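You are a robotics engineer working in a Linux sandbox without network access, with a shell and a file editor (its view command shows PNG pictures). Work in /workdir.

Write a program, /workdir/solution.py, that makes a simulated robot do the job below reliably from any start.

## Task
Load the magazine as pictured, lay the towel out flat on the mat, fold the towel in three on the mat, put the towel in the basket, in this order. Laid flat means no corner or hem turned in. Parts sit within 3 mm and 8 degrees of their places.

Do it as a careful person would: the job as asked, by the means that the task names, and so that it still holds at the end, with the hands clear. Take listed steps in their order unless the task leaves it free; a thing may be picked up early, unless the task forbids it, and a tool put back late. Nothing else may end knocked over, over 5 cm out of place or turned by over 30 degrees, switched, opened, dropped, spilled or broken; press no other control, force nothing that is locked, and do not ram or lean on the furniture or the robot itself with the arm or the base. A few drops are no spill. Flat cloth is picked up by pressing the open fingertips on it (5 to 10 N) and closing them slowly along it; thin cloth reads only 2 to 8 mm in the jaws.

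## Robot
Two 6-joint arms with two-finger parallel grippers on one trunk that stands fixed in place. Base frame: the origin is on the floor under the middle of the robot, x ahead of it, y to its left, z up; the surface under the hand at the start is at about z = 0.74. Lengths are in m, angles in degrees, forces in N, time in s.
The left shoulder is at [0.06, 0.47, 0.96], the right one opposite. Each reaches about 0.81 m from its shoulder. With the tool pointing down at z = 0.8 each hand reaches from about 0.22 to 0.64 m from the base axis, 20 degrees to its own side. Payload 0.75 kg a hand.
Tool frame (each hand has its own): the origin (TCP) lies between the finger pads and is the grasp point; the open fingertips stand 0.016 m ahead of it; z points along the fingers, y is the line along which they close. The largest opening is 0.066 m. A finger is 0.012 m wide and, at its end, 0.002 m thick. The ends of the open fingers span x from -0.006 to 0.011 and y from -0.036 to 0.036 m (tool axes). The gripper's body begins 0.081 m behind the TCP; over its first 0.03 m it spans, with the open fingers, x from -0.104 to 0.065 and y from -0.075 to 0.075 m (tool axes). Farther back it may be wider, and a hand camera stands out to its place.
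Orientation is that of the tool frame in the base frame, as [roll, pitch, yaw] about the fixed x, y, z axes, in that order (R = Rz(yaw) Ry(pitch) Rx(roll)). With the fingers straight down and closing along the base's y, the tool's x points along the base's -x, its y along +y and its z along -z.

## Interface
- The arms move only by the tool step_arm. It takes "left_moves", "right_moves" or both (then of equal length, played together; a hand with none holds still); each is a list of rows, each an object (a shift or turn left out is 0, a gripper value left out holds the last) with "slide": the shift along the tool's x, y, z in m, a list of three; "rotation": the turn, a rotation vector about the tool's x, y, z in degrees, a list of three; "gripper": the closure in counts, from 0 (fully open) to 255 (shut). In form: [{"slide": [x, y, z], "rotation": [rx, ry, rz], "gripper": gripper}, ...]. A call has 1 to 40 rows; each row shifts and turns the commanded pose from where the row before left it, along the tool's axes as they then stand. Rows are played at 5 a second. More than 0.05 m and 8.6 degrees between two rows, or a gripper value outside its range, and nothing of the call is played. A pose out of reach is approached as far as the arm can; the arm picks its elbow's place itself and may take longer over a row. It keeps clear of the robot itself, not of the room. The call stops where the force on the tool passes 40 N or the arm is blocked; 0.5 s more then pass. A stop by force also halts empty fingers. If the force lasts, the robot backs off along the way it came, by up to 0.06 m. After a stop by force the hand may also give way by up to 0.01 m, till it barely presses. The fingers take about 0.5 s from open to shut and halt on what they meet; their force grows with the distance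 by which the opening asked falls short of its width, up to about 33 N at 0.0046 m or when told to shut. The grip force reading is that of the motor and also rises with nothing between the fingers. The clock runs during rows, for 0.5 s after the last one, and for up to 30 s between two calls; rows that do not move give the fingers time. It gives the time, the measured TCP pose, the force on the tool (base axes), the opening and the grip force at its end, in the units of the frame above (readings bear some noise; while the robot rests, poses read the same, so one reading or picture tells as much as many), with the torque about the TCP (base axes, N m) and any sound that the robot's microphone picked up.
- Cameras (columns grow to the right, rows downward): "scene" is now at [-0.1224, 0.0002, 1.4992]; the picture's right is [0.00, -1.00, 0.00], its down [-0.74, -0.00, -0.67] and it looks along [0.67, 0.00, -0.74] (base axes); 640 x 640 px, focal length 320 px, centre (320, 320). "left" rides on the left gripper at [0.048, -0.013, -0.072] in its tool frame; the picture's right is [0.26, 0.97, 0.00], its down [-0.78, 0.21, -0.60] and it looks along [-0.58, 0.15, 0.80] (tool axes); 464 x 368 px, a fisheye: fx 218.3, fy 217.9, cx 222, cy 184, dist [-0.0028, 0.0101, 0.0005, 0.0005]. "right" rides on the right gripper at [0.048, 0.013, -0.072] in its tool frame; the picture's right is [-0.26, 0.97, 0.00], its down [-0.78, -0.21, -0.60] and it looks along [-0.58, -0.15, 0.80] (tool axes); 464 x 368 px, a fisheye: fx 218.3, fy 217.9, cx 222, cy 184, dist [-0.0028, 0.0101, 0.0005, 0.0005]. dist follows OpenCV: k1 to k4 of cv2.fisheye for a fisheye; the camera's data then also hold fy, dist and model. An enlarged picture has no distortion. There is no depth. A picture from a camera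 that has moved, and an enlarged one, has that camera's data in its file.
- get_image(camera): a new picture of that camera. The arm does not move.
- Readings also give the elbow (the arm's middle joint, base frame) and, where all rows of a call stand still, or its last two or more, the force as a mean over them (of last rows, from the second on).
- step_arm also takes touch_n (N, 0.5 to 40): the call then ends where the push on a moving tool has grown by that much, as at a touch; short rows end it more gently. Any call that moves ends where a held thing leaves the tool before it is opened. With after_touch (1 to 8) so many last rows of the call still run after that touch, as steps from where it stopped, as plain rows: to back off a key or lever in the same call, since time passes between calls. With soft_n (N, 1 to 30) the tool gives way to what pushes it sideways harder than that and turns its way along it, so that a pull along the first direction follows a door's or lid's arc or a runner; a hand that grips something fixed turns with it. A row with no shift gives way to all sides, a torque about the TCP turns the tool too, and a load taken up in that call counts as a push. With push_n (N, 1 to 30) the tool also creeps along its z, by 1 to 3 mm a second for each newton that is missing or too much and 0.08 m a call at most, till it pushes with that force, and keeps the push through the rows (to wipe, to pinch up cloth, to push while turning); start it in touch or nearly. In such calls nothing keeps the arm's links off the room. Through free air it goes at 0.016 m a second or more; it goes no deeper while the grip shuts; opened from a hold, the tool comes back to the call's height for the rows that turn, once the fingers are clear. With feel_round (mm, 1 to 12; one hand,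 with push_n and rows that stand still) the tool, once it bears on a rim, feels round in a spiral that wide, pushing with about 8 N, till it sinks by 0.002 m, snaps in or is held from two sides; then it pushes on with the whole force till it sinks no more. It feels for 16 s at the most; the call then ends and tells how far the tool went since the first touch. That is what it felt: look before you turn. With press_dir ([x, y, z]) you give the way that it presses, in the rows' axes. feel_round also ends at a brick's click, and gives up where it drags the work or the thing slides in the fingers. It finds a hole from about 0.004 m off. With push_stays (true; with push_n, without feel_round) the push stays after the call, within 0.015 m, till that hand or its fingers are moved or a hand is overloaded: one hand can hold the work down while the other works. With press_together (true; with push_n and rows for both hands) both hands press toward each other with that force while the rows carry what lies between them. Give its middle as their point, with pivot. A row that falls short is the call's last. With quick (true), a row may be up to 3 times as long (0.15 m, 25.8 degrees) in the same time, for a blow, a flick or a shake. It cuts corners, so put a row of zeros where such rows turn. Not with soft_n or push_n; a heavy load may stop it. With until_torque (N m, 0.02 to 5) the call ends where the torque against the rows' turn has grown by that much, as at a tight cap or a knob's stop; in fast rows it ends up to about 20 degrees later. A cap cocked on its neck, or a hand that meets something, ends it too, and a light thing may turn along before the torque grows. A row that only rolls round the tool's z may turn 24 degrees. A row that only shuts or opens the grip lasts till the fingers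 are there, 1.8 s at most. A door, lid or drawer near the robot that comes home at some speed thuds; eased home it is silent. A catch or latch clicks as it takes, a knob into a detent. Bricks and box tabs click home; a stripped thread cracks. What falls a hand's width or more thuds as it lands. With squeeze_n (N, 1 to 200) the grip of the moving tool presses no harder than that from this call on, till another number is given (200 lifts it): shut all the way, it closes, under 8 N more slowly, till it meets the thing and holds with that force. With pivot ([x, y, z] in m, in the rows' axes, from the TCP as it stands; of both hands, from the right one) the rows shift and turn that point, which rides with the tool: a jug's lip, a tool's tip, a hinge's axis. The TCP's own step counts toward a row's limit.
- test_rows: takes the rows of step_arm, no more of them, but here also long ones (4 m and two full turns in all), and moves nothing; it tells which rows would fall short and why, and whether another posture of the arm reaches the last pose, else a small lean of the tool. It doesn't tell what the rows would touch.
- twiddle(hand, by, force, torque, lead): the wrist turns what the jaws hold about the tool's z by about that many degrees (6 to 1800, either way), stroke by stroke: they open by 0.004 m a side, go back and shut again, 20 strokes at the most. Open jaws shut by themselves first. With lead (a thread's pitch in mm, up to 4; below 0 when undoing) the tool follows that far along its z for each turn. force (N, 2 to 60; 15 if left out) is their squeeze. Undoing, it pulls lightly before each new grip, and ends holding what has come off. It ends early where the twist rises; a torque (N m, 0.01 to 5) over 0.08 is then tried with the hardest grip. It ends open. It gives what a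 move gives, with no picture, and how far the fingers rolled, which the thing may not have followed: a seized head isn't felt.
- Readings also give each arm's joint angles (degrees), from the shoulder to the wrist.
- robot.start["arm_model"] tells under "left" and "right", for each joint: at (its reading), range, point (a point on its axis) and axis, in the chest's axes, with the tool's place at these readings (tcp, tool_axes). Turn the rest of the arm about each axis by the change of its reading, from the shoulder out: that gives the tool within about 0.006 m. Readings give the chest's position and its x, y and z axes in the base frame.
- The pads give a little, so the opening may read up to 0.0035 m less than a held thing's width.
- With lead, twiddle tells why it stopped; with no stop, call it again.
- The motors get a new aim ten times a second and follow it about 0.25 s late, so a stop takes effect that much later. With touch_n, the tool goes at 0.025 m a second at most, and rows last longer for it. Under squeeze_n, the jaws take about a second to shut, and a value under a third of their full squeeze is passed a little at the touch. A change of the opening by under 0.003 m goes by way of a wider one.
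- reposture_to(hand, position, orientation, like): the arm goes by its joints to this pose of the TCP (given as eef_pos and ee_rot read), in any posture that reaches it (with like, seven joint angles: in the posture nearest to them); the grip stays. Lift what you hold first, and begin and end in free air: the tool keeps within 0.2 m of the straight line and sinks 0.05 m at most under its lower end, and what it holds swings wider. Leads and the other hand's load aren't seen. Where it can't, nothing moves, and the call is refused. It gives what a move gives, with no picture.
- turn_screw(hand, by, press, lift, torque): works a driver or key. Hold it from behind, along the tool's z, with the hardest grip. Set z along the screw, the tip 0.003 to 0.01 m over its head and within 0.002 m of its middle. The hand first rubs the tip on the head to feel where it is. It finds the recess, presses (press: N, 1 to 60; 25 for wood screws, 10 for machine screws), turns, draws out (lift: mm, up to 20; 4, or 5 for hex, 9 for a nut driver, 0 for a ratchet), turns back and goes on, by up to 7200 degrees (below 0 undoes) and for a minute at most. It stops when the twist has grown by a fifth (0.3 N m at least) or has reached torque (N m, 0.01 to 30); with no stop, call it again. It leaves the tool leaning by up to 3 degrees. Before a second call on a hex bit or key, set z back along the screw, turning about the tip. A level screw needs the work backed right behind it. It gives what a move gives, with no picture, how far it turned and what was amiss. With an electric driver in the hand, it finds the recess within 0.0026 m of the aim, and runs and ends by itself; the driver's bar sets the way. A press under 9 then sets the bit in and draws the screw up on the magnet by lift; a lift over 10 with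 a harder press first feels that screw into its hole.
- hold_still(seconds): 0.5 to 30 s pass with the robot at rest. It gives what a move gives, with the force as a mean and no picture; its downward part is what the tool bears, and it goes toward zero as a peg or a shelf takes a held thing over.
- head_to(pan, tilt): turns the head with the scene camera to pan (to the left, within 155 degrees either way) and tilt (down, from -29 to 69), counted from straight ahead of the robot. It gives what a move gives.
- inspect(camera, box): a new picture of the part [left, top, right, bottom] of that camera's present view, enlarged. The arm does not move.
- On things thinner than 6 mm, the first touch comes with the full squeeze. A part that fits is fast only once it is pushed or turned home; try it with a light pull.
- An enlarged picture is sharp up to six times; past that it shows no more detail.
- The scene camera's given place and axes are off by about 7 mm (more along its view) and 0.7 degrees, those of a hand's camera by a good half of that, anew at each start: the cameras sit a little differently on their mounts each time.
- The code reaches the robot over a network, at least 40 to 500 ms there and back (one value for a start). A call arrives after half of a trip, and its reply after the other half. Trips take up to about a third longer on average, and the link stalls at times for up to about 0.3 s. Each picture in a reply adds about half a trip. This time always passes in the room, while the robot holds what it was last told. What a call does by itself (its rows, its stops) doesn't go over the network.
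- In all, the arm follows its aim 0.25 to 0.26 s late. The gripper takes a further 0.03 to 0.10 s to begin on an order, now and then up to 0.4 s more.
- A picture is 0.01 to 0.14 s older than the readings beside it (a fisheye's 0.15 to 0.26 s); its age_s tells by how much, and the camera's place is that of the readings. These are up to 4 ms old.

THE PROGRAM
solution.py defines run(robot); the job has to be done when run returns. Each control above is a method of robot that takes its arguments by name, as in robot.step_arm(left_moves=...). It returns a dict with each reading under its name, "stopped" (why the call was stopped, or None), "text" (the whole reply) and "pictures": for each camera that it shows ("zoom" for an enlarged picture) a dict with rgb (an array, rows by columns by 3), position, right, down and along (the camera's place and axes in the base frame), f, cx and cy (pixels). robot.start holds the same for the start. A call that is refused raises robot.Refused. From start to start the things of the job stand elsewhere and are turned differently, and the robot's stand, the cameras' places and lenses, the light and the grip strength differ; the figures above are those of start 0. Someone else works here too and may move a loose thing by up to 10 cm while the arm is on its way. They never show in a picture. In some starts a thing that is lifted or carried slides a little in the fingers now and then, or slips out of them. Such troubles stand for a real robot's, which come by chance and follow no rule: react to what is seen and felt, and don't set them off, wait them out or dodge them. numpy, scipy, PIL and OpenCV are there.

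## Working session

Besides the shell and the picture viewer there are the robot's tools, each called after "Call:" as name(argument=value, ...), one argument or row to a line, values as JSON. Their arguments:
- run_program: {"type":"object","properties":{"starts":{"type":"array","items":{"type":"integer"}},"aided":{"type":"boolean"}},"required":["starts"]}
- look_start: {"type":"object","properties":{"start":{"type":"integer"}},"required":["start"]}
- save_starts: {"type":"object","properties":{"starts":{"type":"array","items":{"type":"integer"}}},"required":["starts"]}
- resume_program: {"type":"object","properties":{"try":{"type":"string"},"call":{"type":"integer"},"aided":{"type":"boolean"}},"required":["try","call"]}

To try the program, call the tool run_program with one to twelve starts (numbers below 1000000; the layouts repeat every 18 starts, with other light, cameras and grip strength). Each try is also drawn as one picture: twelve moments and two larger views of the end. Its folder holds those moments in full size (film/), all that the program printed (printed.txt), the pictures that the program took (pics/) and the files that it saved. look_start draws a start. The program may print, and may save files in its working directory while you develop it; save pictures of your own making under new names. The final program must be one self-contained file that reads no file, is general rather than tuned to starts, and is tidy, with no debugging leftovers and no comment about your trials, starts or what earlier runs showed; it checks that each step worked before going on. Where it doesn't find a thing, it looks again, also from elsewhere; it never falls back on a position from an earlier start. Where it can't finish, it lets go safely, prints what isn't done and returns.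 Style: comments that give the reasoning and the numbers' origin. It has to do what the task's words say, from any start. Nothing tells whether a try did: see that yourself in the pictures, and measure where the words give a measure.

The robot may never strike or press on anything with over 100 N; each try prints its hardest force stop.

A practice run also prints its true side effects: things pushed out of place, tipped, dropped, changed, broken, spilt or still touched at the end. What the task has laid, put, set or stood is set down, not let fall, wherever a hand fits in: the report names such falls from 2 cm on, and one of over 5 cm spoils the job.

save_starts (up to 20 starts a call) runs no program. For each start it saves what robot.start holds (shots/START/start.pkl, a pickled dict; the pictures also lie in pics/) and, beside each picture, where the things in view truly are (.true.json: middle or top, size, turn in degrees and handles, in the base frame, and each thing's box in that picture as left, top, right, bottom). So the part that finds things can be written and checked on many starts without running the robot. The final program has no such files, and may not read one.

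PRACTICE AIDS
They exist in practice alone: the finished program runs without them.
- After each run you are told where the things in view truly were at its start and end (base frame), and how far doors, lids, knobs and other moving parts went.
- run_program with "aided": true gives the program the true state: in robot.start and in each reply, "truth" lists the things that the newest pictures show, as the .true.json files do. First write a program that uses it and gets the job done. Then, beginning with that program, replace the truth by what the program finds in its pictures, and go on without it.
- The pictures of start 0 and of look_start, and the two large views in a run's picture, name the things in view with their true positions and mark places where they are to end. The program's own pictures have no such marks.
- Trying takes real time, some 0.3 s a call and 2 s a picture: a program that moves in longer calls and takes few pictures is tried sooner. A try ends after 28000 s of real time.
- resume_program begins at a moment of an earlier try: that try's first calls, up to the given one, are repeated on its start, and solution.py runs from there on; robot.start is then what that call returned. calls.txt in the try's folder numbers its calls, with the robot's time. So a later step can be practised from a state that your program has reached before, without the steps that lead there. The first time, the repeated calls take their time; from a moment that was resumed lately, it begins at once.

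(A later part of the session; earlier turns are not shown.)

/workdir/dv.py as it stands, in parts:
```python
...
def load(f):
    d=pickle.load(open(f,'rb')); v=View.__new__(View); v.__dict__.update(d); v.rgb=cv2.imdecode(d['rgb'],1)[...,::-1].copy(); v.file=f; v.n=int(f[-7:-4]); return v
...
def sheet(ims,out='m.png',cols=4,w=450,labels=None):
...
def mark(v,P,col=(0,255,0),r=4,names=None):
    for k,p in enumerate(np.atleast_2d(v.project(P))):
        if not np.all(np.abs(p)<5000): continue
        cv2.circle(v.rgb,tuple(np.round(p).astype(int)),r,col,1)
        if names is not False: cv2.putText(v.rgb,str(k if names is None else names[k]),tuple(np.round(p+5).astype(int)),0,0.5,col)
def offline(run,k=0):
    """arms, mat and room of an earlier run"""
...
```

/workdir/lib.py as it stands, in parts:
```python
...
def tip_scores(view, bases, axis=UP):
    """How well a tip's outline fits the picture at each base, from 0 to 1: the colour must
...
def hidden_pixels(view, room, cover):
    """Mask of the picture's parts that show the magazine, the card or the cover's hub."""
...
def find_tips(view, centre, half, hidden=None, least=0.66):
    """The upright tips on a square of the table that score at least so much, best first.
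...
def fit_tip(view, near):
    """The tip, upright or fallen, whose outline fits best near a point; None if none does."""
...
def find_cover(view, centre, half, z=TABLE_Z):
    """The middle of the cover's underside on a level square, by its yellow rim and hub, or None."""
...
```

```bash
cd /workdir && cat src/g_hands.py src/f_towel.py; cat dv.py t40.py
```

```text
# ----------------------------------------------------------------------------
# Handling cloth
# ----------------------------------------------------------------------------

PINCH = 0.048                   # the opening that a pinch starts from; narrower ones may raise no pleat
ROCK = 3                        # degrees, more than the slope that may lie unknown under the fingers
CLOTH_THICKNESS = 0.0035        # how far over the ground the finger ends are reckoned when they bear on cloth
STACK_STEP = 0.002              # how much higher they stand on three layers than on the bare mat
# A stroke away from the robot digs in, as its friction turns the arm down about the shoulder,
# and the same pull lifts the finger that holds the cloth. So their forces must differ widely.
STROKE_FORCE, HOLD_FORCE = 2.5, 14
FARTHEST = 0.712                # from a shoulder to a fingertip on the mat, with the hand leaned till its camera nearly touches
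SHOULDER_STIFFNESS = 300        # N m per rad, from the force readings against the depth of a command


def tilted(R, towards, angle):
    """Tool axes with the fingers swung towards a level direction by so many degrees."""
    return turn(np.radians(angle) * np.cross(towards, UP)) @ R


class Grip:
    """A pinch at p with axes R. The inner finger stays in place, so that the rest of the towel
    is not pulled, and the outer one gathers the cloth. `slope` lowers the outer finger by so
    many degrees. At the edge of a stack it runs on the mat, `step` lower than the inner one,
    and so takes all layers along."""

    def __init__(self, p, R, opening, inward, slope, step):
        self.p, self.R, self.opening, self.inward, self.slope, self.step = p, R, opening, inward, slope, step

    def pose(self, opening, rock=0):
        """The hand's pose when it has closed to an opening, or rocked onto its outer finger."""
        angle = self.slope + rock + np.degrees(self.step / max(opening, 0.014))     # a gathered stack is that thick
        inner = self.p + self.opening / 2 * self.inward + (self.step + opening * np.radians(max(rock, 0))) * UP
        opening = max(opening, 0.002)
        return inner - opening / 2 * tilted(self.inward, self.inward, angle), tilted(self.R, self.inward, angle)

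    def heights(self, p, R):
        """How high the inner and the outer finger stand when the open hand is at a pose."""
        return p[2] + np.array([0.5, -0.5]) * self.opening * R[2, 1] * np.sign(R[:, 1] @ self.inward)

    def course(self):
        """The poses between which the hand moves."""
        return [self.pose(self.opening, ROCK), self.pose(self.opening, -ROCK)] + self.poses(5 if self.step else 2)[1:]

    def poses(self, count):
        return [self.pose(opening) for opening in np.linspace(self.opening, 0, count)]


class Hands:
    """Pinching, carrying, laying and wiping cloth."""

    def __init__(self, rig, room):
        self.rig, self.room, self.mat = rig, room, room.mat
        self.left, self.right = self.arms = rig.arms
        self.grips = {}             # by the arms that hold cloth
        self.slack = {}             # how far each hand last stood over its aim in free air

    def see(self):
        """The towel as the head sees it, with the empty hands away: first found, then enlarged."""
        withdraw(self.rig, self.room, *(arm for arm in self.arms if arm not in self.grips))
        rough = Cloth(self.rig.look(), self.mat.centre * [1, 0, 1] + [0, -0.1, 0], 0.65, 0.003)
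        if rough.share < 0.1:       # three layers still cover a third
            raise Trouble("the towel is not in sight")
        low, high = rough.outline.min(0), rough.outline.max(0)
        centre, half = (low + high) / 2, (high - low).max() / 2 + 0.03
        return Cloth(self.rig.look_over(centre, half), centre, half + 0.02)

    def check_unmoved(self, cloth):
        """Someone may have moved the towel while the hands were on their way."""
        plan = cloth.plan
        view = self.rig.look_over(cloth.centre, plan.size * plan.cell / 2)
        red = plan.draw(view, CLOTH_Z, redness(view.rgb)) > RED
        if np.sum(red & (cv2.dilate(cloth.mask, disc(6)) == 0)) * plan.cell ** 2 > 0.0004:
            raise Trouble("the towel has been moved")

    # --- poses ---

    def over(self, p, R, gap=0.0, opening=0.0):
        """The pose at which the lowest corner of the finger ends is `gap` over a layer of cloth at p."""
        ground = MAT_Z if self.mat.outside(p) < 0 else TABLE_Z
        lowest = 0.006 * abs(R[2, 0]) + (opening / 2 + 0.002) * abs(R[2, 1])
        return at_height(p, ground + CLOTH_THICKNESS + lowest + gap), R

    def reaching(self, arm, p, R):
        """A pose at p with axes R, leaned away from the shoulder as far as it takes to get there."""
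        R = arm.leaned_out(p, R, int(100 - np.degrees(np.arccos(np.clip(-R[2, 2], -1, 1)))))
        if R is None:
            raise OutOfReach("the %s arm cannot hold the towel there" % arm.name)
        return p, R

    def turned(self, arm, angle, p):
        """Upright axes for the way to p, with the hand turned by an angle or as far as its wrist goes."""
        here, R = arm.aim()
        old, new = heading(here - arm.shoulder), heading(p - arm.shoulder)
        return pointing(new + np.clip(wrap(yaw_of(R) - old) + old - new + angle, -145, 145))

    def stance(self, arm, plan, yaw, slack, lean, opening=0.0, beside=None):
        """Tool axes R with level jaws that let an arm work through the poses `plan(R)`, as near to
        `yaw` and `lean` as reach and room allow. The yaw may differ by `slack` degrees; with 90,
        any will do. `beside` holds the other hand's poses, if it is to move."""
        options = [(abs(tilt - lean) + abs(off) * (0.5 if slack == 90 else 1) + flip / 9, yaw + off + flip, tilt) for tilt in range(-12, 53, 4)
                   for off in range(-slack, slack + 1, 15) for flip in ((0, 180) if slack == 90 else (0,))]
        other = self.rig.other(arm)
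        beside = np.vstack([arm_shape(other, joints) for joints in ([other.solve(*pose) for pose in beside] if beside else [other.goal])])
        for _, turned, tilt in sorted(options):
            try:
                poses = plan(pointing(turned, tilt))
                poses = [raised(poses[1], 0.05), raised(poses[0], 0.05)] + poses + [raised(poses[-1], 0.035)]
                # The wrist must keep one posture, as it turns wildly where it is nearly straight.
                # 1 cm of reach is kept for corrections.
                roll, bend = np.degrees([arm.solve(p + extra * unit(p - arm.shoulder), R)[3:5] for p, R in poses for extra in (0.01, -0.01)]).T
                if (np.abs(roll).max() < 85 and (bend * np.sign(bend[0])).min() > 10
                        and all(apart(arm_shape(arm, arm.solve(*pose)), beside) > 0.018 for pose in poses)
                        and self.room.passable(arm, arm.solve(*poses[0]), poses, opening, margin=0.003)):
                    return pointing(turned, tilt)
            except OutOfReach:
                continue
        raise OutOfReach("the %s hand cannot get at the towel" % arm.name)

    # --- motions ---

    def move(self, *stages, **options):
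        """Go through stages {arm: pose}, and make sure that what was held still is."""
        paths = {arm: [stage[arm] for stage in stages] for arm in stages[0]}
        try:
            reason = self.rig.move(paths, persist=True, **options)
        except OutOfReach:          # a straight line would wind the wrist up
            reason = self.rig.move(paths, persist=True, **{**options, "swing": True})
        if reason:
            raise Trouble("a move was cut short (%s)" % reason)
        for arm in self.grips:
            if not self.holds(arm):
                raise Trouble("the towel slipped from the %s hand" % arm.name)

    def holds(self, arm):
        """Thin cloth reads 2 to 8 mm in the jaws, and empty jaws 0."""
        return arm.opening > 0.0008

    def hover(self, arm, pose, opening):
        travel(self.rig, self.room, arm, *raised(pose, 0.05), opening, TABLE_Z + 0.11)

    def rise(self, arms):
        """Go 4 cm up, leaning further where the reach ends."""
        self.move({arm: self.reaching(arm, *raised(arm.aim(), 0.04)) for arm in arms}, speed=0.08)

    def shortfall(self, arm, force):
        """How much deeper a hand must be sent to press with this force. The force readings are
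        mostly friction, but a soft arm presses by staying behind its aim."""
        p, aim = arm.pose()[0], arm.aim()[0]
        return force * norm((aim - arm.shoulder)[:2]) ** 2 / SHOULDER_STIFFNESS + self.slack[arm] - (p - aim)[2]

    def press(self, poses, forces, opening=None, start=0.008):
        """Come down on the cloth from `start` over these poses, till each hand presses with its
        force. Returns how far over the poses the aims must lie for that."""
        heights = dict.fromkeys(poses, start)
        self.move({arm: raised(pose, start) for arm, pose in poses.items()}, speed=0.08, opening=opening, rest=1)
        self.slack = {arm: np.clip((arm.pose()[0] - arm.aim()[0])[2], -0.002, 0.002) for arm in poses}
        for _ in range(12):
            missing = {arm: self.shortfall(arm, forces[arm]) for arm in poses}
            # 4 mm over the expected top, a hand that is behind has not necessarily met anything.
            going = [arm for arm in poses if missing[arm] > (0.0007 if heights[arm] < 0.004 else -0.002)]
            if not going:
                return {arm: heights[arm] - missing[arm] for arm in poses}
            for arm in going:
                heights[arm] -= np.clip(missing[arm] + 0.001, 0.002, 0.005)
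            self.move({arm: raised(pose, heights[arm]) for arm, pose in poses.items()}, speed=0.03, rest=1)
        raise Trouble("the fingers met nothing")

    def grip_for(self, p, R, opening, inward, step=0.0):
        inward = unit(at_height(R[:, 1], 0)) * np.sign(R[:, 1] @ inward)
        inner, outer = (self.over(p + sign * opening / 2 * inward, R)[0][2] for sign in (1, -1))
        return Grip(at_height(p, inner), R, opening, inward, np.degrees((inner - outer) / opening), step)

    def level(self, grips, force, start):
        """Press both finger ends of each hand on the cloth. If only the outer one bore, the cloth
        would slide away under the other; if only the inner one, it would stay flat. So the hand
        rocks from one onto the other, and notes how high each stands. Returns as `press` does."""
        heights = self.press({arm: grip.pose(grip.opening, ROCK) for arm, grip in grips.items()}, dict.fromkeys(grips, force),
                             max(grip.opening for grip in grips.values()), start)
        first = {arm: grip.heights(*arm.pose()) for arm, grip in grips.items()}
        self.move({arm: raised(grip.pose(grip.opening, -ROCK), heights[arm]) for arm, grip in grips.items()}, rows=3, rest=1)
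        for arm, grip in grips.items():
            second = grip.heights(*arm.pose())
            # Midway between the two poses the inner finger was this much too high, and the outer one that much.
            inner, outer = (first[arm] - second) * [0.5, -0.5]
            grip.slope += np.clip(np.degrees((outer - inner) / grip.opening), -ROCK, ROCK)
            heights[arm] -= np.clip(self.shortfall(arm, force), -0.003, 0.003)
        return heights

    def pinch(self, grips, force=7, start=0.008):
        """From over the cloth: press the finger ends on it, close them along it in 2 s, and lift 2 cm."""
        heights = self.level(grips, force, start)
        opening = max(grip.opening for grip in grips.values())

        def stage(share):
            return {arm: raised(grip.pose(grip.opening * share), heights[arm]) for arm, grip in grips.items()}

        self.move(stage(1), rows=2)
        # A stack lifts the fingers as it is gathered, so the hand eases off on the way.
        for shares in np.array_split(np.linspace(0.9, 0, 10), 3 if any(grip.step for grip in grips.values()) else 1):
            self.move(*map(stage, shares), opening=opening * shares[-1], rows=1, rest=2)
            for arm in grips:
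                heights[arm] += max(-self.shortfall(arm, force) - 0.001, 0)
        self.move({arm: raised(grip.pose(0), max(heights[arm], 0) + 0.02) for arm, grip in grips.items()}, speed=0.06, rest=1)
        self.grips.update({arm: grip for arm, grip in grips.items() if self.holds(arm)})
        return all(arm in self.grips for arm in grips)

    def corner_grip(self, corner, R, attempt=0):
        """The pinch with these axes that has the fingers just inside a corner, by its margins.
        Each new attempt takes more cloth."""
        opening = PINCH + 0.006 * attempt
        if abs(corner.angle - 90) < 25:
            p = corner.point + sum((abs(leg @ R[:, 1]) * opening / 2 + margin) * leg for leg, margin in zip(corner.legs, corner.margins))
        else:
            p = corner.point + (corner.margins[0] + opening / 2) * corner.inward
        return self.grip_for(p, R, opening, corner.inward)

    def corner_stance(self, arm, corner, slack, beside=None):
        """Axes that close along a corner's first leg, with the hand facing away from its shoulder."""
        outward = heading(corner.point - arm.shoulder)
        return self.stance(arm, lambda R: self.corner_grip(corner, R, 2).course() + self.corner_grip(corner, R).poses(2),
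                           outward + wrap(heading(corner.legs[0]) + 90 - outward, 180), slack, 4, PINCH, beside)

    def take(self, arm, corner, R):
        """Pinch a corner, as the hand's own camera sees it."""
        for attempt in range(3):
            grip = self.corner_grip(corner, R, attempt)
            self.hover(arm, grip.pose(grip.opening), MAX_OPENING)
            seen = Cloth(self.rig.close_up(arm, grip.p, 0.085), grip.p, 0.085)
            # A pinch that has failed may have pushed the corner along.
            near = [c.point for c in seen.corners
                    if norm(c.point - corner.point) < (0.055 if attempt else 0.025) and c.inward @ corner.inward > 0.7]
            if near and corner.pointed:
                corner.point = min(near, key=lambda point: norm(point - corner.point))
                grip = self.corner_grip(corner, R, attempt)
            if seen.depth(grip.p) < -0.005 or abs(seen.depth(corner.point)) > (0.025 if corner.pointed else 0.04):
                raise Trouble("the towel's corner is not where it was")
            if self.pinch({arm: grip}):
                return
        raise Trouble("the %s hand got no hold of the towel" % arm.name)

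    def take_anywhere(self, arm, cloth):
        """Pinch a heap that offers no corner, from a height that allows for many layers."""
        places = cloth.outline[::20] + 0.04 * unit(cloth.centre - cloth.outline[::20])
        for p in sorted(places[cloth.depth(places) > 0.02], key=lambda p: norm(p - arm.shoulder)):
            def grip(R):
                return self.grip_for(p, R, 0.056, cloth.centre - p)
< truncated lines 250-294 >
...rm, 0.03, 2)

    def fingertips(self, ways, forces):
        """Press a fingertip of each hand, shut, on the first point of its way along the cloth.
        Returns a function that gives the stage at a share of the ways."""
        axes, beside = {}, None
        for arm in sorted(ways, key=lambda arm: -norm(ways[arm][-1] - arm.shoulder)):
            axes[arm] = self.stance(arm, lambda R: [self.over(p, R) for p in ways[arm]], heading(ways[arm][0] - arm.shoulder),
                                    90, 16, beside=beside)
            beside = [self.over(p, axes[arm], gap) for p, gap in zip(ways[arm], (0.05, 0))]
        # The hands swing in from the far side, so the one that goes nearest comes first.
        for arm in sorted(ways, key=lambda arm: ways[arm][0][0]):
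            self.hover(arm, self.over(ways[arm][0], axes[arm]), 0.0)
        heights = self.press({arm: self.over(ways[arm][0], axes[arm]) for arm in ways}, forces)
        return lambda share: {arm: self.over(start + share * (end - start), axes[arm], heights[arm]) for arm, (start, end) in ways.items()}

    def stroke(self, cloth, start, way, lengths, hold, pressed):
        """Slide a fingertip over the cloth, by the greater of two lengths or as far as its arm
        reaches, but by the lesser at least. It bears on the cloth for the first stretch, `pressed`,
        and then just clears it. A fingertip of the other hand holds the cloth in place: at `hold`,
        or as far to its own side of that as it must. Returns whether they could."""
        arms = sorted(self.arms, key=lambda arm: norm(start - arm.shoulder) - norm(hold - arm.shoulder))
        for shift in (0, 0.03, 0.06, 0.09):
            for arm in arms:
                other, place = self.rig.other(arm), hold - arm.side * shift * self.mat.axes[1]
                reached = [length for length in np.linspace(*lengths, 8) if norm((start + length * way - arm.shoulder)[:2]) < FARTHEST]
                if not reached or norm((place - other.shoulder)[:2]) > FARTHEST or cloth.depth(place) < 0.012:
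                    continue
                try:
                    stage = self.fingertips({arm: (start, start + reached[-1] * way), other: (place, place)},
                                            {arm: STROKE_FORCE, other: HOLD_FORCE if pressed else STROKE_FORCE})
                except OutOfReach:
                    withdraw(self.rig, self.room, *self.arms)
                    continue
                stages = [stage(min(length / reached[-1], 1)) for length in (pressed, 1.25 * pressed, reached[-1])]
                for later in stages[1:]:
                    later[arm] = raised(later[arm], 0.0065)
                self.move(*stages, speed=0.03, rest=2)
                self.rise(self.arms)
                return True
        return False

    def tug(self, ways):
        """Slide a fingertip of each hand from start to end, taking the cloth along.
        Cloth that is pulled too hard keeps wrinkles, so this ends once the hands fall behind."""
        stage = self.fingertips(ways, dict.fromkeys(ways, 3))

        def behind():
            return sum((arm.aim()[0] - arm.pose()[0]) @ unit(end - start) for arm, (start, end) in ways.items())

        first, longest = behind(), max(norm(end - start) for start, end in ways.values())
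        for share in np.linspace(0, 1, int(np.ceil(longest / 0.006)) + 1)[1:]:
            self.move(stage(share), speed=0.03, rest=1)
            if behind() - first > 0.016:
                break
        self.rise(ways)


# ----------------------------------------------------------------------------
# Seeing the towel
# ----------------------------------------------------------------------------

TOWEL_SIDE = 0.296              # measured on the mat, laid flat
CLOTH_Z = MAT_Z + 0.002
TABLE_EDGE = 0.215              # from the mat's middle towards the robot
BLUNT = 0.0105, 112             # ripples and parallax leave a flat corner up to this short, and this wide in degrees
RED = 0.2                       # the towel's redness is about 0.5, that of all else near 0


def redness(rgb):
    r, g, b = np.moveaxis(blur(rgb, 0.7), -1, 0)
    return (r - np.maximum(g, b)) / (r + 25)


class Corner:
    """A point of the towel's outline: its angle, and the two legs with their straight lengths."""

    def __init__(self, outline, index):
        self.point, self.legs, self.lengths = outline[index], [], []
        ahead = np.roll(outline, -index, 0)
        self.sides = ahead[:330], ahead[::-1][:330]
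        for side in self.sides:
            # A line through the 25 mm next to the tip, extended as far as it stays within 2.5 mm.
            length = 29
            for _ in range(3):
                middle = side[4:length].mean(0)
                leg = np.linalg.svd(side[4:length] - middle, full_matrices=False)[2][0]
                leg *= np.sign(leg @ (side[length - 1] - side[0]))
                off = np.abs(np.cross(leg, side[4:] - middle)[:, 2]) > 0.0025
                straight = 4 + (off.argmax() if off.any() else len(off))
                length = max(straight, 29)
            self.legs.append(leg)
            self.lengths.append(straight * 0.001)
        self.angle = np.degrees(np.arccos(np.clip(self.legs[0] @ self.legs[1], -1, 1)))
        self.inward = unit(self.legs[0] + self.legs[1])
        # How far along each leg the fingers that take it keep from the tip: at least half their width and 3 mm.
        self.margins, self.pointed = (0.009, 0.009), True

    def bluntness(self):
        """Over 1 if the corner is turned in. Then its tip is wide, or stays short of where the
        two hems would meet by their course from 25 to 80 mm off it."""
        middles = [side[25:80, :2].mean(0) for side in self.sides]
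        ways = [np.linalg.svd(side[25:80, :2] - middle, full_matrices=False)[2][0] for side, middle in zip(self.sides, middles)]
        along = np.linalg.lstsq(np.transpose(ways), middles[1] - middles[0], rcond=None)[0][0]
        short = norm(np.vstack(self.sides)[:, :2] - middles[0] - along * ways[0]).min()
        return max(short / BLUNT[0], (self.angle - 90) / (BLUNT[1] - 90))

    def led_by(self, way, margins=None):
        """This corner, with the leg first that runs more nearly along `way`."""
        self.margins = margins or self.margins
        if self.legs[0] @ way < self.legs[1] @ way:
            self.legs, self.lengths = self.legs[::-1], self.lengths[::-1]
        return self

    def hem_point(self, way):
        """The hem that leaves this tip towards `way`, from 4 cm on, as if a corner were there.
        The very tip is often turned under, and says nothing of the hem's direction."""
        side, other = sorted(self.sides, key=lambda side: -side[70] @ way)
        along = unit(side[95] - side[40])
        across = np.cross(UP, along)
        self.margins = 0, 0.009
        return self.moved(side[40], [along, across * np.sign(across @ (other[70] - side[70]))])

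    def moved(self, point, legs):
        """This corner as a right angle at a place where the outline has no tip."""
        self.point, self.legs, self.angle, self.inward, self.pointed = point, legs, 90, unit(sum(legs)), False
        return self


class Cloth:
    """The towel's outline on the table, as one picture shows it: a point every millimetre."""

    def __init__(self, view, centre, half, cell=0.001):
        self.view, self.plan = view, Plan(centre, half, cell)
        plan = self.plan
        self.top = plan.draw(view, CLOTH_Z)
        red = cv2.morphologyEx((plan.draw(view, CLOTH_Z, redness(view.rgb)) > RED).astype(np.uint8), cv2.MORPH_OPEN, disc(1))
        found = outlines(red)
        self.share = cv2.contourArea(found[0]) * (plan.cell / TOWEL_SIDE) ** 2 if found else 0     # of the flat towel's area
        if self.share < 0.005:
            raise Trouble("the towel is not in sight")
        self.mask = cv2.fillPoly(np.zeros_like(red), found[:1], 1)
        self.centre = plan.points(np.argwhere(self.mask).mean(0)[::-1], CLOTH_Z)
        points = plan.points(ndimage.gaussian_filter1d(found[0].astype(float), 1.2, axis=0, mode="wrap"), CLOTH_Z)
        way = np.r_[0, np.cumsum(norm(np.diff(points, axis=0)))]
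        self.outline = np.array([np.interp(np.arange(0, way[-1], 0.001), way, c) for c in points.T]).T
        # Corners are the sharpest outward bends, judged over 12 mm to either side.
        before, after = (unit(np.roll(self.outline, k, 0) - self.outline) for k in (12, -12))
        bend = np.sum(before * after, 1) - 2 * (self.depth(self.outline + 0.006 * unit(before + after)) < 0)
        peaks = (bend > np.cos(np.radians(140))) & (bend == ndimage.maximum_filter1d(bend, 25, mode="wrap"))
        seen = view.inside(view.project(self.outline), 6) & (np.abs(self.outline - centre)[:, :2].max(1) < half - 0.005)
        self.corners = [Corner(self.outline, k) for k in np.flatnonzero(peaks & seen)]

    def depth(self, points):
        """How far points lie inside the outline; below 0 outside."""
        signed = ndimage.distance_transform_edt(self.mask) - ndimage.distance_transform_edt(1 - self.mask)
        return sample((signed * self.plan.cell).astype(np.float32), self.plan.cells(points))

    def unevenness(self, point, radius):
        """The spread of brightness on the cloth round a point. Flat cloth is evenly lit."""
        inner = cv2.erode(self.mask, disc(4)) > 0
        near = inner & (norm(self.plan.grid(CLOTH_Z) - at_height(point, CLOTH_Z)) < radius)
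        return np.log(blur(self.top[..., 0], 1.5)[near] + 10).std() if near.sum() > 20 else 1.0

    def doubt(self, corner):
        """Low for a real corner: a right angle with straight legs and flat cloth inside."""
        return abs(corner.angle - 90) / 100 + 3 * self.unevenness(corner.point, 0.04) - 3 * min(*corner.lengths, 0.05)

    def box(self):
        """The smallest rectangle round the outline. Its first axis is the one that points ahead."""
        centre, size, yaw = cv2.minAreaRect((self.outline[:, :2] * 1000).astype(np.float32))
        turns = int(round(yaw / 90))
        return Rectangle([centre[0] / 1000, centre[1] / 1000, MAT_Z], yaw - 90 * turns, np.roll(size, turns) / 1000)

    def tips(self):
        """The outline's four outermost points, as corners: far left, far right, near right, near left."""
        box = self.box()
        return [Corner(self.outline, k) for k in np.argmax(self.outline @ (box.corners() - box.centre).T, axis=0)]

    def spans(self, axis, stations):
        """Where lines along an axis of the box enter and leave the towel, as (station, low, high)."""
        outline = self.box().local(self.outline)
        cuts = [(station, outline[np.abs(outline[:, 1 - axis] - station) < 0.002, axis]) for station in stations]
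        return [(station, hems.min(), hems.max()) for station, hems in cuts if len(hems)]

    def lies_flat(self, lenience=1.0):
        """Whether all of the towel shows. A turned hem takes 3 % of the area for each centimetre;
        a turned corner hardly any, but it leaves a blunt tip."""
        tips = self.tips()
        sides = norm(np.diff([tip.point for tip in tips + tips[:1]], axis=0))
        return self.share > 1 - 0.032 * lenience and sides.min() > TOWEL_SIDE - 0.022 * lenience and max(tip.bluntness() for tip in tips) < lenience

    def is_spread(self):
        """Whether the near half has its full width, and no more is missing than a flap of 5 cm."""
        return self.share > 0.83 and all(high - low > TOWEL_SIDE - 0.02 for _, low, high in self.spans(1, np.linspace(-0.1, 0.03, 8)))

    def farthest(self, measure):
        """The corner at the outline's greatest value of a measure."""
        index = int(np.argmax(measure(self.outline)))
        near = [corner for corner in self.corners if norm(corner.point - self.outline[index]) < 0.012]
        return near[0] if near else Corner(self.outline, index)
from lib import *
import pickle,glob
np.set_printoptions(precision=4,suppress=True,linewidth=170)
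def load(f):
    d=pickle.load(open(f,'rb')); v=View.__new__(View); v.__dict__.update(d); v.rgb=cv2.imdecode(d['rgb'],1)[...,::-1].copy(); v.file=f; v.n=int(f[-7:-4]); return v
def views(run,who=None,cam=None):
    out=[]
    for f in sorted(glob.glob(f'runs/{run}/v[0-9]*.pkl')):
        d=pickle.load(open(f,'rb'))
        if (who is None or who in d['who']) and (cam is None or d['cam']==cam): out.append(load(f))
    return out
def sheet(ims,out='m.png',cols=4,w=450,labels=None):
    T=[]
    for k,i in enumerate(ims):
        lab=labels[k] if labels else ''
        if isinstance(i,View): lab=lab or i.file[5:-4].replace('start','s')+' %.0fs'%i.t; i=i.rgb
        if i.ndim==2: i=np.dstack([np.clip(i*(255 if i.max()<=1 else 1),0,255).astype(np.uint8)]*3)
        i=cv2.resize(i,(w,int(i.shape[0]*w/i.shape[1])),interpolation=cv2.INTER_AREA if w<i.shape[1] else cv2.INTER_CUBIC); i=np.ascontiguousarray(i)
        cv2.putText(i,lab,(3,13),0,0.45,(255,255,0),1,cv2.LINE_AA); T.append(i)
    h=max(i.shape[0] for i in T); W=np.zeros((h*((len(T)+cols-1)//cols),w*cols,3),np.uint8)
    for k,i in enumerate(T): W[k//cols*h:k//cols*h+i.shape[0],k%cols*w:k%cols*w+w]=i
    cv2.imwrite(out,W[...,::-1])
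import json
def start_truth(s):
    T=json.load(open(glob.glob(f'shots/{s%18}/pics/*scene*.true.json')[0]))
    return T['things'] if isinstance(T,dict) else T
def state(run): return pickle.load(open(f'runs/{run}/state.pkl','rb'))
def shift_of(run):
    s=int(run.split('start')[1]); return state(run)['mat'][0]-[t for t in start_truth(s) if t['name']=='mat'][0]['top']
def mark(v,P,col=(0,255,0),r=4,names=None):
    for k,p in enumerate(np.atleast_2d(v.project(P))):
        if not np.all(np.abs(p)<5000): continue
        cv2.circle(v.rgb,tuple(np.round(p).astype(int)),r,col,1)
        if names is not False: cv2.putText(v.rgb,str(k if names is None else names[k]),tuple(np.round(p+5).astype(int)),0,0.5,col)
def offline(run,k=0):
    """arms, mat and room of an earlier run"""
    st=state(run); mat=Rectangle(st['mat'][0],st['mat'][1],[.36,.36]); s0=pickle.load(open('shots/%d/start.pkl'%(int(run.split('start')[1])%18),'rb'))
    arms=[Arm(n,s0) for n in ('left','right')]
    for a in arms: a.offsets,a.shift,a.mount=st['arms'][a.name]
    Z=views(run,'find_magazine'); n0=Z[0].n
    class FR:
        def look_over(s,c,h): return Z.pop(0)
    r=FR(); r.scene=[v for v in views(run,'look','scene') if v.n<n0][-1]
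    return arms,mat,Room(r,mat)
from dv import *
import sys
def tops(run,ns,half=0.22):
    st=state(run); c=st['mat'][0]; P=Plan(c,half,0.001); out=[];lab=[]
    for n in ns:
        v=load(f'runs/{run}/v{n:03d}.pkl'); im=P.draw(v,CLOTH_Z); im=np.transpose(im,(1,0,2))[::-1,::-1]
        out.append(np.clip(im*1.3,0,255).astype(np.uint8)); lab.append(f'{run[4:]} v{n}')
    return out,lab
if __name__=='__main__':
    I=[];L=[]
    for a in sys.argv[1:]:
        r,ns=a.split(':'); i,l=tops(r,[int(x) for x in ns.split(',')]); I+=i;L+=l
    sheet(I,cols=6,w=320,labels=L)
```

```bash
cd /workdir && cat > t70.py <<'E'
from dv import *
A=[load(f'runs/055_start69/v{n:03d}.pkl') for n in (60,61,62,63,76)]+[load(f'runs/055_start37/v{n:03d}.pkl') for n in (56,59,62)]
for v in A[:5]:
    mark(v,np.array([[0.36-0.01,0.534+0.006,0.74]]),(0,255,0),14,False); mark(v,np.array([[0.6528,0.2573,0.748],[0.662,0.2688,0.748]]),(255,0,255),6,False)
sheet(A,cols=4,w=480)
E
python3 t70.py; head -3 runs/055_start69/log.txt | cut -c1-250; python3 - <<'E'
from dv import *
for f in sorted(glob.glob('runs/055_start69/v[0-9]*.pkl'))[18:30]:
    d=pickle.load(open(f,'rb')); print(f[-8:],d['cam'],d['who'][-3:])
E
```

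```text
[86 #49 v23] survey (['p', 'p', 'p', 'p', 'p', 'c', 'c', 'c', 'c', 'c_'], [], array([0.5478, 0.5578, 0.74  ]))
[106 #59 v25] pick ('plain', array([0.66  , 0.2939, 0.74  ]), -15, 16, array([ 0.4,  0.6, 15.6]), 0.0144)
[112 #65 v26] insert (False, array([2.7, 3.7, 0. ]), array([1.5, 0.3, 7.1]))
v019.pkl right ['calibrate_arm', 'sight', 'look']
v020.pkl right ['calibrate_arm', 'sight', 'look']
v021.pkl right ['calibrate_arm', 'sight', 'look']
v022.pkl scene ['look_over', 'look_at', 'enlarge']
v023.pkl scene ['look_over', 'look_at', 'enlarge']
v024.pkl left ['pick', 'close_up', 'enlarge']
v025.pkl left ['pick', 'close_up', 'enlarge']
v026.pkl left ['deliver', 'close_up', 'enlarge']
v027.pkl left ['deliver', 'close_up', 'enlarge']
v028.pkl left ['deliver', 'close_up', 'enlarge']
v029.pkl left ['deliver', 'close_up', 'enlarge']
v030.pkl left ['deliver', 'close_up', 'enlarge']
```

View /workdir/m.png

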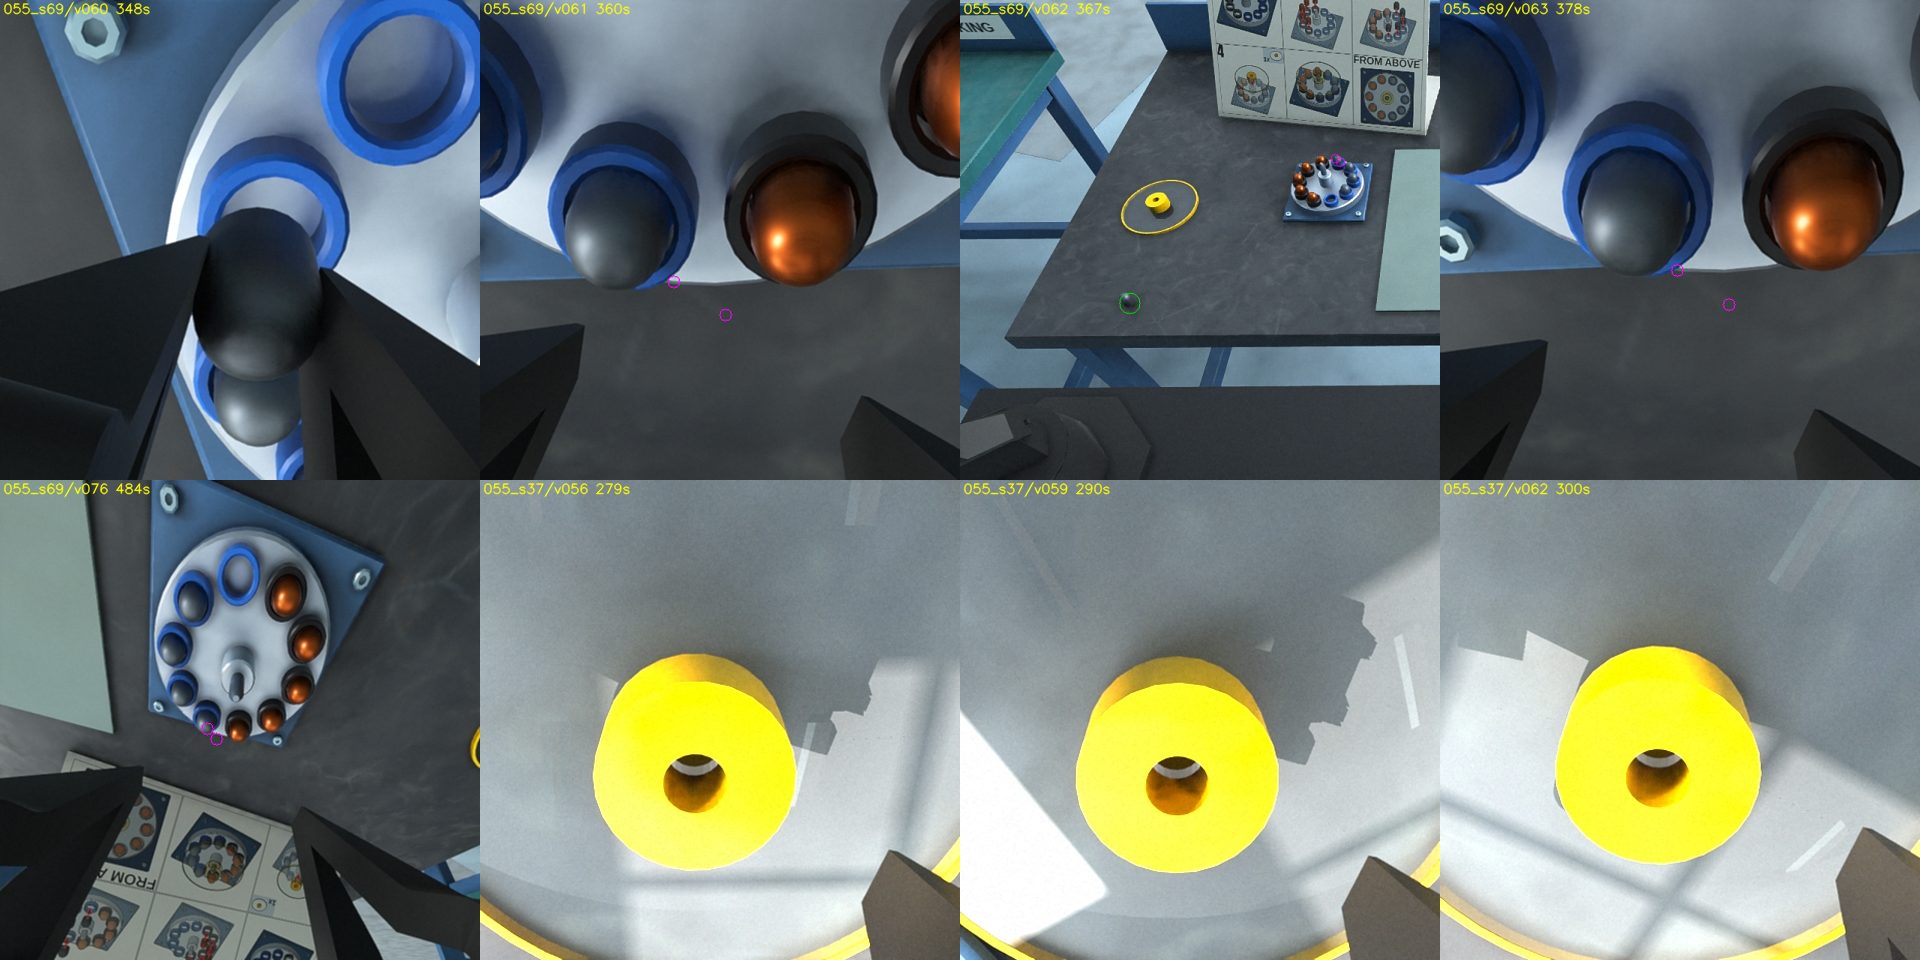

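```bash
cd /workdir && sed -n '/^def place_outline/,/^def [a-z_]*(.*$/p' src/a_geometry.py | head -50; cat > t71.py <<'E'
from dv import *
run='055_start69'
arms,mat,room=offline(run)
for n in (23,62,64,67,69,71,73,75):
    v=load(f'runs/{run}/v{n:03d}.pkl')
    if v.cam!='scene': print(n,v.cam); continue
    middle=mat.centre+[0.02,0.42,0]
    cover=find_cover(v,middle,0.4)
    hid=hidden_pixels(v,room,cover)
    T=find_tips(v,middle,0.36,hid,0.3)
    print(n,[(t.foot[:2].round(3).tolist(),round(float(tip_scores(v,t.foot[None])[0]),2)) for t in T[:14]])
    if n in (62,):
        for t in T[:6]:
            f=fit_tip(v,t.foot); print('   ',t.foot,f and (f.foot,f.axis,tip_scores(v,f.foot[None],f.axis)))
E
python3 t71.py
```

```text
23 [([0.457, 0.216], 1.0), ([0.449, 0.272], 1.0), ([0.407, 0.28], 1.0), ([0.353, 0.322], 1.0), ([0.513, 0.378], 0.86), ([0.423, 0.354], 0.81), ([0.663, 0.294], 0.78), ([0.511, 0.416], 0.73), ([0.417, 0.458], 0.68), ([0.349, 0.538], 0.65), ([0.529, 0.556], 0.65), ([0.213, 0.528], 0.59), ([0.435, 0.268], 0.58), ([0.537, 0.54], 0.53)]
62 [([0.351, 0.54], 0.65), ([0.529, 0.556], 0.59), ([0.625, 0.334], 0.54), ([0.641, 0.71], 0.54), ([0.213, 0.528], 0.51), ([0.507, 0.6], 0.51), ([0.539, 0.54], 0.51), ([0.589, 0.572], 0.5), ([0.703, 0.71], 0.49), ([0.583, 0.586], 0.48), ([0.581, 0.334], 0.47), ([0.569, 0.596], 0.47), ([0.283, 0.68], 0.46), ([0.577, 0.508], 0.45)]
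    [0.3508 0.5398 0.74  ] None
    [0.5288 0.5558 0.74  ] (array([0.5282, 0.536 , 0.748 ]), array([-0.342 ,  0.9397,  0.    ]), array([0.7403], dtype=float32))
    [0.6248 0.3338 0.74  ] (array([0.6263, 0.3188, 0.74  ]), array([0., 0., 1.]), array([0.7599], dtype=float32))
    [0.6408 0.7098 0.74  ] None
    [0.2128 0.5278 0.74  ] None
    [0.5068 0.5998 0.74  ] None
64 [([0.351, 0.54], 0.63), ([0.529, 0.556], 0.63), ([0.213, 0.528], 0.56), ([0.589, 0.572], 0.54), ([0.641, 0.71], 0.51), ([0.539, 0.54], 0.5), ([0.703, 0.71], 0.5), ([0.507, 0.6], 0.49), ([0.569, 0.596], 0.49), ([0.625, 0.334], 0.49), ([0.581, 0.334], 0.48), ([0.583, 0.586], 0.47), ([0.505, 0.522], 0.45), ([0.659, 0.292], 0.45)]
67 left
69 [([0.529, 0.556], 0.63), ([0.351, 0.54], 0.61), ([0.641, 0.71], 0.53), ([0.625, 0.334], 0.52), ([0.589, 0.572], 0.51), ([0.539, 0.54], 0.5), ([0.213, 0.528], 0.5), ([0.507, 0.6], 0.5), ([0.581, 0.334], 0.48), ([0.703, 0.71], 0.48), ([0.573, 0.594], 0.47), ([0.659, 0.292], 0.47), ([0.667, 0.262], 0.45), ([0.285, 0.68], 0.45)]
71 [([0.351, 0.54], 0.59), ([0.529, 0.556], 0.57), ([0.625, 0.334], 0.55), ([0.539, 0.54], 0.52), ([0.211, 0.528], 0.52), ([0.589, 0.572], 0.5), ([0.641, 0.71], 0.5), ([0.507, 0.6], 0.49), ([0.659, 0.292], 0.49), ([0.569, 0.596], 0.48), ([0.283, 0.68], 0.48), ([0.583, 0.586], 0.47), ([0.581, 0.334], 0.47), ([0.577, 0.508], 0.46)]
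73 [([0.529, 0.556], 0.62), ([0.351, 0.54], 0.61), ([0.625, 0.334], 0.59), ([0.213, 0.528], 0.55), ([0.659, 0.292], 0.52), ([0.589, 0.572], 0.49), ([0.641, 0.71], 0.49), ([0.583, 0.586], 0.48), ([0.581, 0.334], 0.48), ([0.703, 0.71], 0.48), ([0.539, 0.54], 0.47), ([0.507, 0.6], 0.47), ([0.569, 0.596], 0.47), ([0.283, 0.68], 0.45)]
75 [([0.351, 0.54], 0.62), ([0.529, 0.556], 0.62), ([0.641, 0.71], 0.57), ([0.625, 0.334], 0.51), ([0.537, 0.54], 0.5), ([0.213, 0.528], 0.5), ([0.589, 0.574], 0.5), ([0.703, 0.71], 0.49), ([0.569, 0.596], 0.48), ([0.283, 0.68], 0.48), ([0.659, 0.258], 0.48), ([0.507, 0.6], 0.47), ([0.581, 0.334], 0.47), ([0.659, 0.292], 0.44)]
```

```bash
cd /workdir && grep -n "STEP\|see\|turn_out\|stroke" runs/055_start58/log.txt | cut -c1-230 | sed -n '1,70p'
```

```text
44:[412 #282 v66] see area 0.32 box [ 412.2 -317.1] [216.2 171. ] -10 (324,-242) 149° 15/4 d1.11 | (333,-228) 98° 136/15 d0.54 | (465,-240) 138° 40/70 d1.34 | (516,-294) 153° 4/72 d1.13 | (522,-315) 121° 66/35 d0.64 | (506,-408) 5
45:[412 #282 v66] STEP open_out
47:[427 #291 v69] see area 0.32 box [ 412.3 -317.1] [216.1 171.1] -10 (324,-242) 149° 15/4 d1.13 | (334,-228) 101° 135/16 d0.59 | (464,-239) 137° 38/69 d1.35 | (516,-294) 153° 4/72 d1.13 | (522,-315) 123° 66/33 d0.67 | (505,-408) 
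48:[427 #291 v69] STEP open_out
51:[461 #307 v72] see area 0.36 box [ 444.9 -189. ] [159.  315.5] -4 (370,-119) 100° 49/36 d0.30 | (425,-29) 75° 95/65 d0.17 | (531,-96) 116° 98/116 d0.47 | (468,-347) 56° 41/30 d0.57
54:[503 #327 v75] see area 0.41 box [ 475.6 -172.3] [158.5 337.8] 4 (506,-4) 102° 67/32 d0.33 | (488,-311) 135° 4/65 d1.15 | (449,-343) 77° 4/43 d0.68
58:[555 #354 v79] see area 0.57 box [588.7  23.3] [296.4 295. ] 43 (385,31) 91° 86/107 d-0.08 | (551,188) 151° 27/99 d1.19 | (617,207) 93° 28/4 d0.88 | (615,-97) 102° 28/222 d0.54 | (605,-162) 2° 4/51 d3.87
62:[611 #381 v83] see area 0.88 box [492.6   7.9] [274.7 300.9] 4 (619,164) 83° 237/54 | (628,-132) 85° 256/109 | (375,-146) 91° 274/256 | (351,142) 93° 238/74 blunt [0.3 0.4 0.1 0.4] clean True flat False out -14
63:[611 #381 v83] STEP turn_out
65:[657 #400 v85] see area 0.88 box [496.9   5.9] [275.4 293.7] 3 (624,157) 80° 51/270 | (623,-132) 93° 246/53 | (373,-142) 92° 242/178 | (359,144) 93° 78/69 blunt [0.2 0.7 0.2 0.3] clean True flat False out -18
66:[657 #400 v85] STEP turn_out
68:[704 #419 v87] see area 0.90 box [514.5   6.8] [309.7 296.9] 1 (664,158) 70° 31/163 | (623,-132) 93° 242/54 | (373,-141) 93° 237/143 | (364,149) 93° 127/74 blunt [0.1 0.8 0.2 0.4] clean True flat False out -19
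69:[704 #419 v87] STEP turn_out
70:[704 #419 v87] STEP lay_again
76:[780 #457 v92] see area 0.86 box [498.9  11.7] [261.4 300.2] 4 (615,166) 87° 213/256 | (637,-129) 82° 259/127 | (381,-140) 90° 268/260 | (361,151) 89° 258/242 blunt [0.2 0.3 0.1 0.2] clean True flat False out -20
77:[780 #457 v92] STEP turn_out
79:[826 #476 v94] see area 0.88 box [507.2  12.4] [276.4 296.8] 3 (617,160) 87° 42/118 | (637,-129) 84° 258/78 | (381,-138) 91° 261/260 | (365,152) 90° 207/181 blunt [0.1 0.1 0.2 0.1] clean True flat False out -22
80:[826 #476 v94] STEP turn_out
82:[874 #495 v96] see area 0.89 box [507.4  13.5] [274.6 299.3] 1 (639,163) 88° 134/205 | (636,-129) 83° 256/79 | (380,-135) 90° 265/259 | (371,159) 89° 132/220 blunt [0.4 0.  0.2 0.2] clean True flat False out -24
83:[874 #495 v96] STEP turn_out
85:[920 #514 v98] see area 0.89 box [510.2  15.5] [276. 297.] 0 (645,155) 91° 72/137 | (636,-127) 84° 258/76 | (379,-131) 90° 243/258 | (376,162) 89° 270/177 blunt [0.6 0.  0.1 0.1] clean True flat False out -29
86:[920 #514 v98] STEP lay_again
92:[997 #553 v103] see area 0.89 box [499.5   1.5] [273.  299.8] 7 (612,163) 89° 136/172 | (640,-130) 84° 259/77 | (387,-162) 90° 176/258 | (348,130) 93° 270/90 blunt [0.1 0.  0.1 0.3] clean True flat False out 1
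93:[997 #553 v103] STEP turn_out
95:[1041 #571 v105] see area 0.88 box [512.9   2.9] [279.2 292.9] 5 (631,159) 91° 109/268 | (640,-128) 90° 255/82 | (390,-153) 89° 165/253 | (367,134) 93° 269/97 blunt [0.1 0.4 0.1 0.3] clean True flat False out -8
96:[1041 #571 v105] STEP turn_out
98:[1087 #590 v107] see area 0.87 box [514.1   3.3] [274.9 292.2] 4 (639,157) 86° 175/68 | (641,-127) 87° 253/73 | (391,-150) 89° 166/251 | (376,137) 88° 171/65 blunt [0.4 0.2 0.1 0.1] clean True flat False out -11
99:[1087 #590 v107] STEP turn_out
101:[1135 #610 v109] see area 0.87 box [526.4   3.4] [294.2 297. ] 2 (668,155) 58° 33/97 | (641,-128) 86° 246/72 | (390,-147) 89° 168/252 | (381,144) 95° 294/63 blunt [0.1 0.1 0.2 0.4] clean True flat False out -13
102:[1135 #610 v109] STEP lay_again
108:[1214 #650 v114] see area 0.87 box [500.4  10.1] [270.1 300.2] 4 (623,166) 82° 196/168 | (636,-127) 82° 259/112 | (379,-142) 88° 58/256 | (356,147) 87° 272/115 blunt [0.4 0.4 0.1 0.4] clean True flat False out -18
109:[1214 #650 v114] STEP turn_out
111:[1260 #669 v116] see area 0.88 box [505.7  10.9] [275.  297.9] 3 (627,164) 86° 55/171 | (633,-128) 84° 228/73 | (379,-138) 91° 222/232 | (364,150) 89° 101/124 blunt [0.  0.1 0.2 0.4] clean True flat False out -22
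112:[1260 #669 v116] STEP turn_out
114:[1306 #688 v118] see area 0.91 box [519.7  10.5] [302. 296.] -0 (668,153) 95° 52/176 | (630,-127) 90° 230/66 | (379,-135) 91° 187/245 | (370,156) 88° 253/240 blunt [1.1 0.6 0.2 0.3] clean True flat False out -16
115:[1306 #688 v118] STEP turn_out
116:[1306 #688 v118] STEP open_out
119:[1340 #704 v121] see area 0.41 box [ 437.5 -172.3] [148.  365.9] -6 (530,0) 76° 62/50 d0.25 | (471,-353) 163° 4/4 d1.14 | (459,-358) 136° 97/4 d0.82
123:[1392 #731 v125] see area 0.50 box [603.5  23.2] [266.1 298.3] 38 (414,48) 83° 42/32 d0.56 | (625,209) 66° 44/36 d0.45 | (629,-94) 128° 54/190 d0.81 | (618,-154) 14° 56/39 d0.84
127:[1451 #757 v129] see area 0.84 box [493.5  17.8] [260.5 296.4] 1 (618,166) 88° 53/47 | (625,-126) 85° 256/131 | (372,-130) 91° 231/255 | (365,161) 80° 144/41 blunt [1.  0.1 0.3 0.2] clean True flat False out -30
128:[1451 #757 v129] STEP turn_out
130:[1496 #776 v131] see area 0.87 box [502.4  18.3] [272.4 295.8] 1 (625,167) 94° 76/114 | (624,-126) 85° 254/86 | (372,-127) 91° 172/253 | (366,160) 78° 220/42 blunt [0.5 0.5 0.1 0.2] clean True flat False out -30
131:[1496 #776 v131] STEP turn_out
133:[1544 #796 v133] see area 0.88 box [518.7  18. ] [305.3 297.2] -1 (673,156) 48° 39/51 | (627,-126) 85° 256/80 | (372,-126) 90° 239/254 | (371,165) 84° 56/41 blunt [0.5 0.1 0.1 0.2] clean True flat False out -13
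134:[1544 #796 v133] STEP turn_out
136:[1590 #815 v135] see area 0.92 box [522.   18.2] [308.  293.2] -3 (672,152) 83° 33/286 | (618,-124) 94° 248/84 | (370,-119) 91° 234/245 | (378,167) 76° 66/38 blunt [0.  0.5 0.2 0.2] clean True flat False out -8
137:[1590 #815 v135] STEP lay_again
143:[1668 #854 v140] see area 0.85 box [496.5  15.4] [259.8 299.9] 3 (616,168) 84° 110/253 | (630,-127) 86° 245/186 | (377,-134) 92° 185/146 | (366,155) 84° 255/36 blunt [0.6 0.2 0.3 0.1] clean True flat False out -25
144:[1668 #854 v140] STEP turn_out
146:[1714 #873 v142] see area 0.89 box [506.   17.2] [273.4 300.4] 2 (630,170) 93° 86/215 | (633,-126) 84° 243/62 | (378,-130) 94° 180/110 | (368,155) 85° 54/35 blunt [0.3 0.1 0.3 0.4] clean True flat False out -27
147:[1714 #873 v142] STEP turn_out
149:[1763 #893 v144] see area 0.89 box [524.1  18.7] [303. 297.] 0 (674,156) 60° 59/55 | (635,-123) 83° 240/71 | (377,-125) 93° 181/114 | (373,161) 80° 136/34 blunt [0.5 0.1 0.2 0.2] clean True flat False out -11
150:[1763 #893 v144] STEP turn_out
151:[1763 #893 v144] STEP lay_again
157:[1840 #932 v149] see area 0.84 box [494.   22.2] [256.7 299.2] -1 (619,167) 54° 4/45 | (619,-124) 86° 203/90 | (366,-123) 90° 236/233 | (377,170) 83° 91/36 blunt [0.1 0.1 0.1 0.1] clean True flat False out -25
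158:[1840 #932 v149] STEP turn_out
160:[1890 #952 v151] see area 0.86 box [515.7  26.1] [292.6 300.9] -3 (669,165) 51° 42/170 | (619,-124) 84° 155/67 | (366,-113) 91° 208/224 | (394,175) 75° 60/33 blunt [0.1 0.1 0.1 0.1] clean True flat False out -17
161:[1890 #952 v151] STEP turn_out
163:[1939 #972 v153] see area 0.89 box [527.4  24.3] [313.8 294.7] -5 (694,154) 59° 62/254 | (617,-124) 87° 121/67 | (365,-107) 91° 221/232 | (396,177) 72° 68/31 blunt [1.4 0.2 0.1 0. ] clean True flat False out 8
164:[1939 #972 v153] STEP turn_out
165:[1939 #972 v153] STEP lay_again
```

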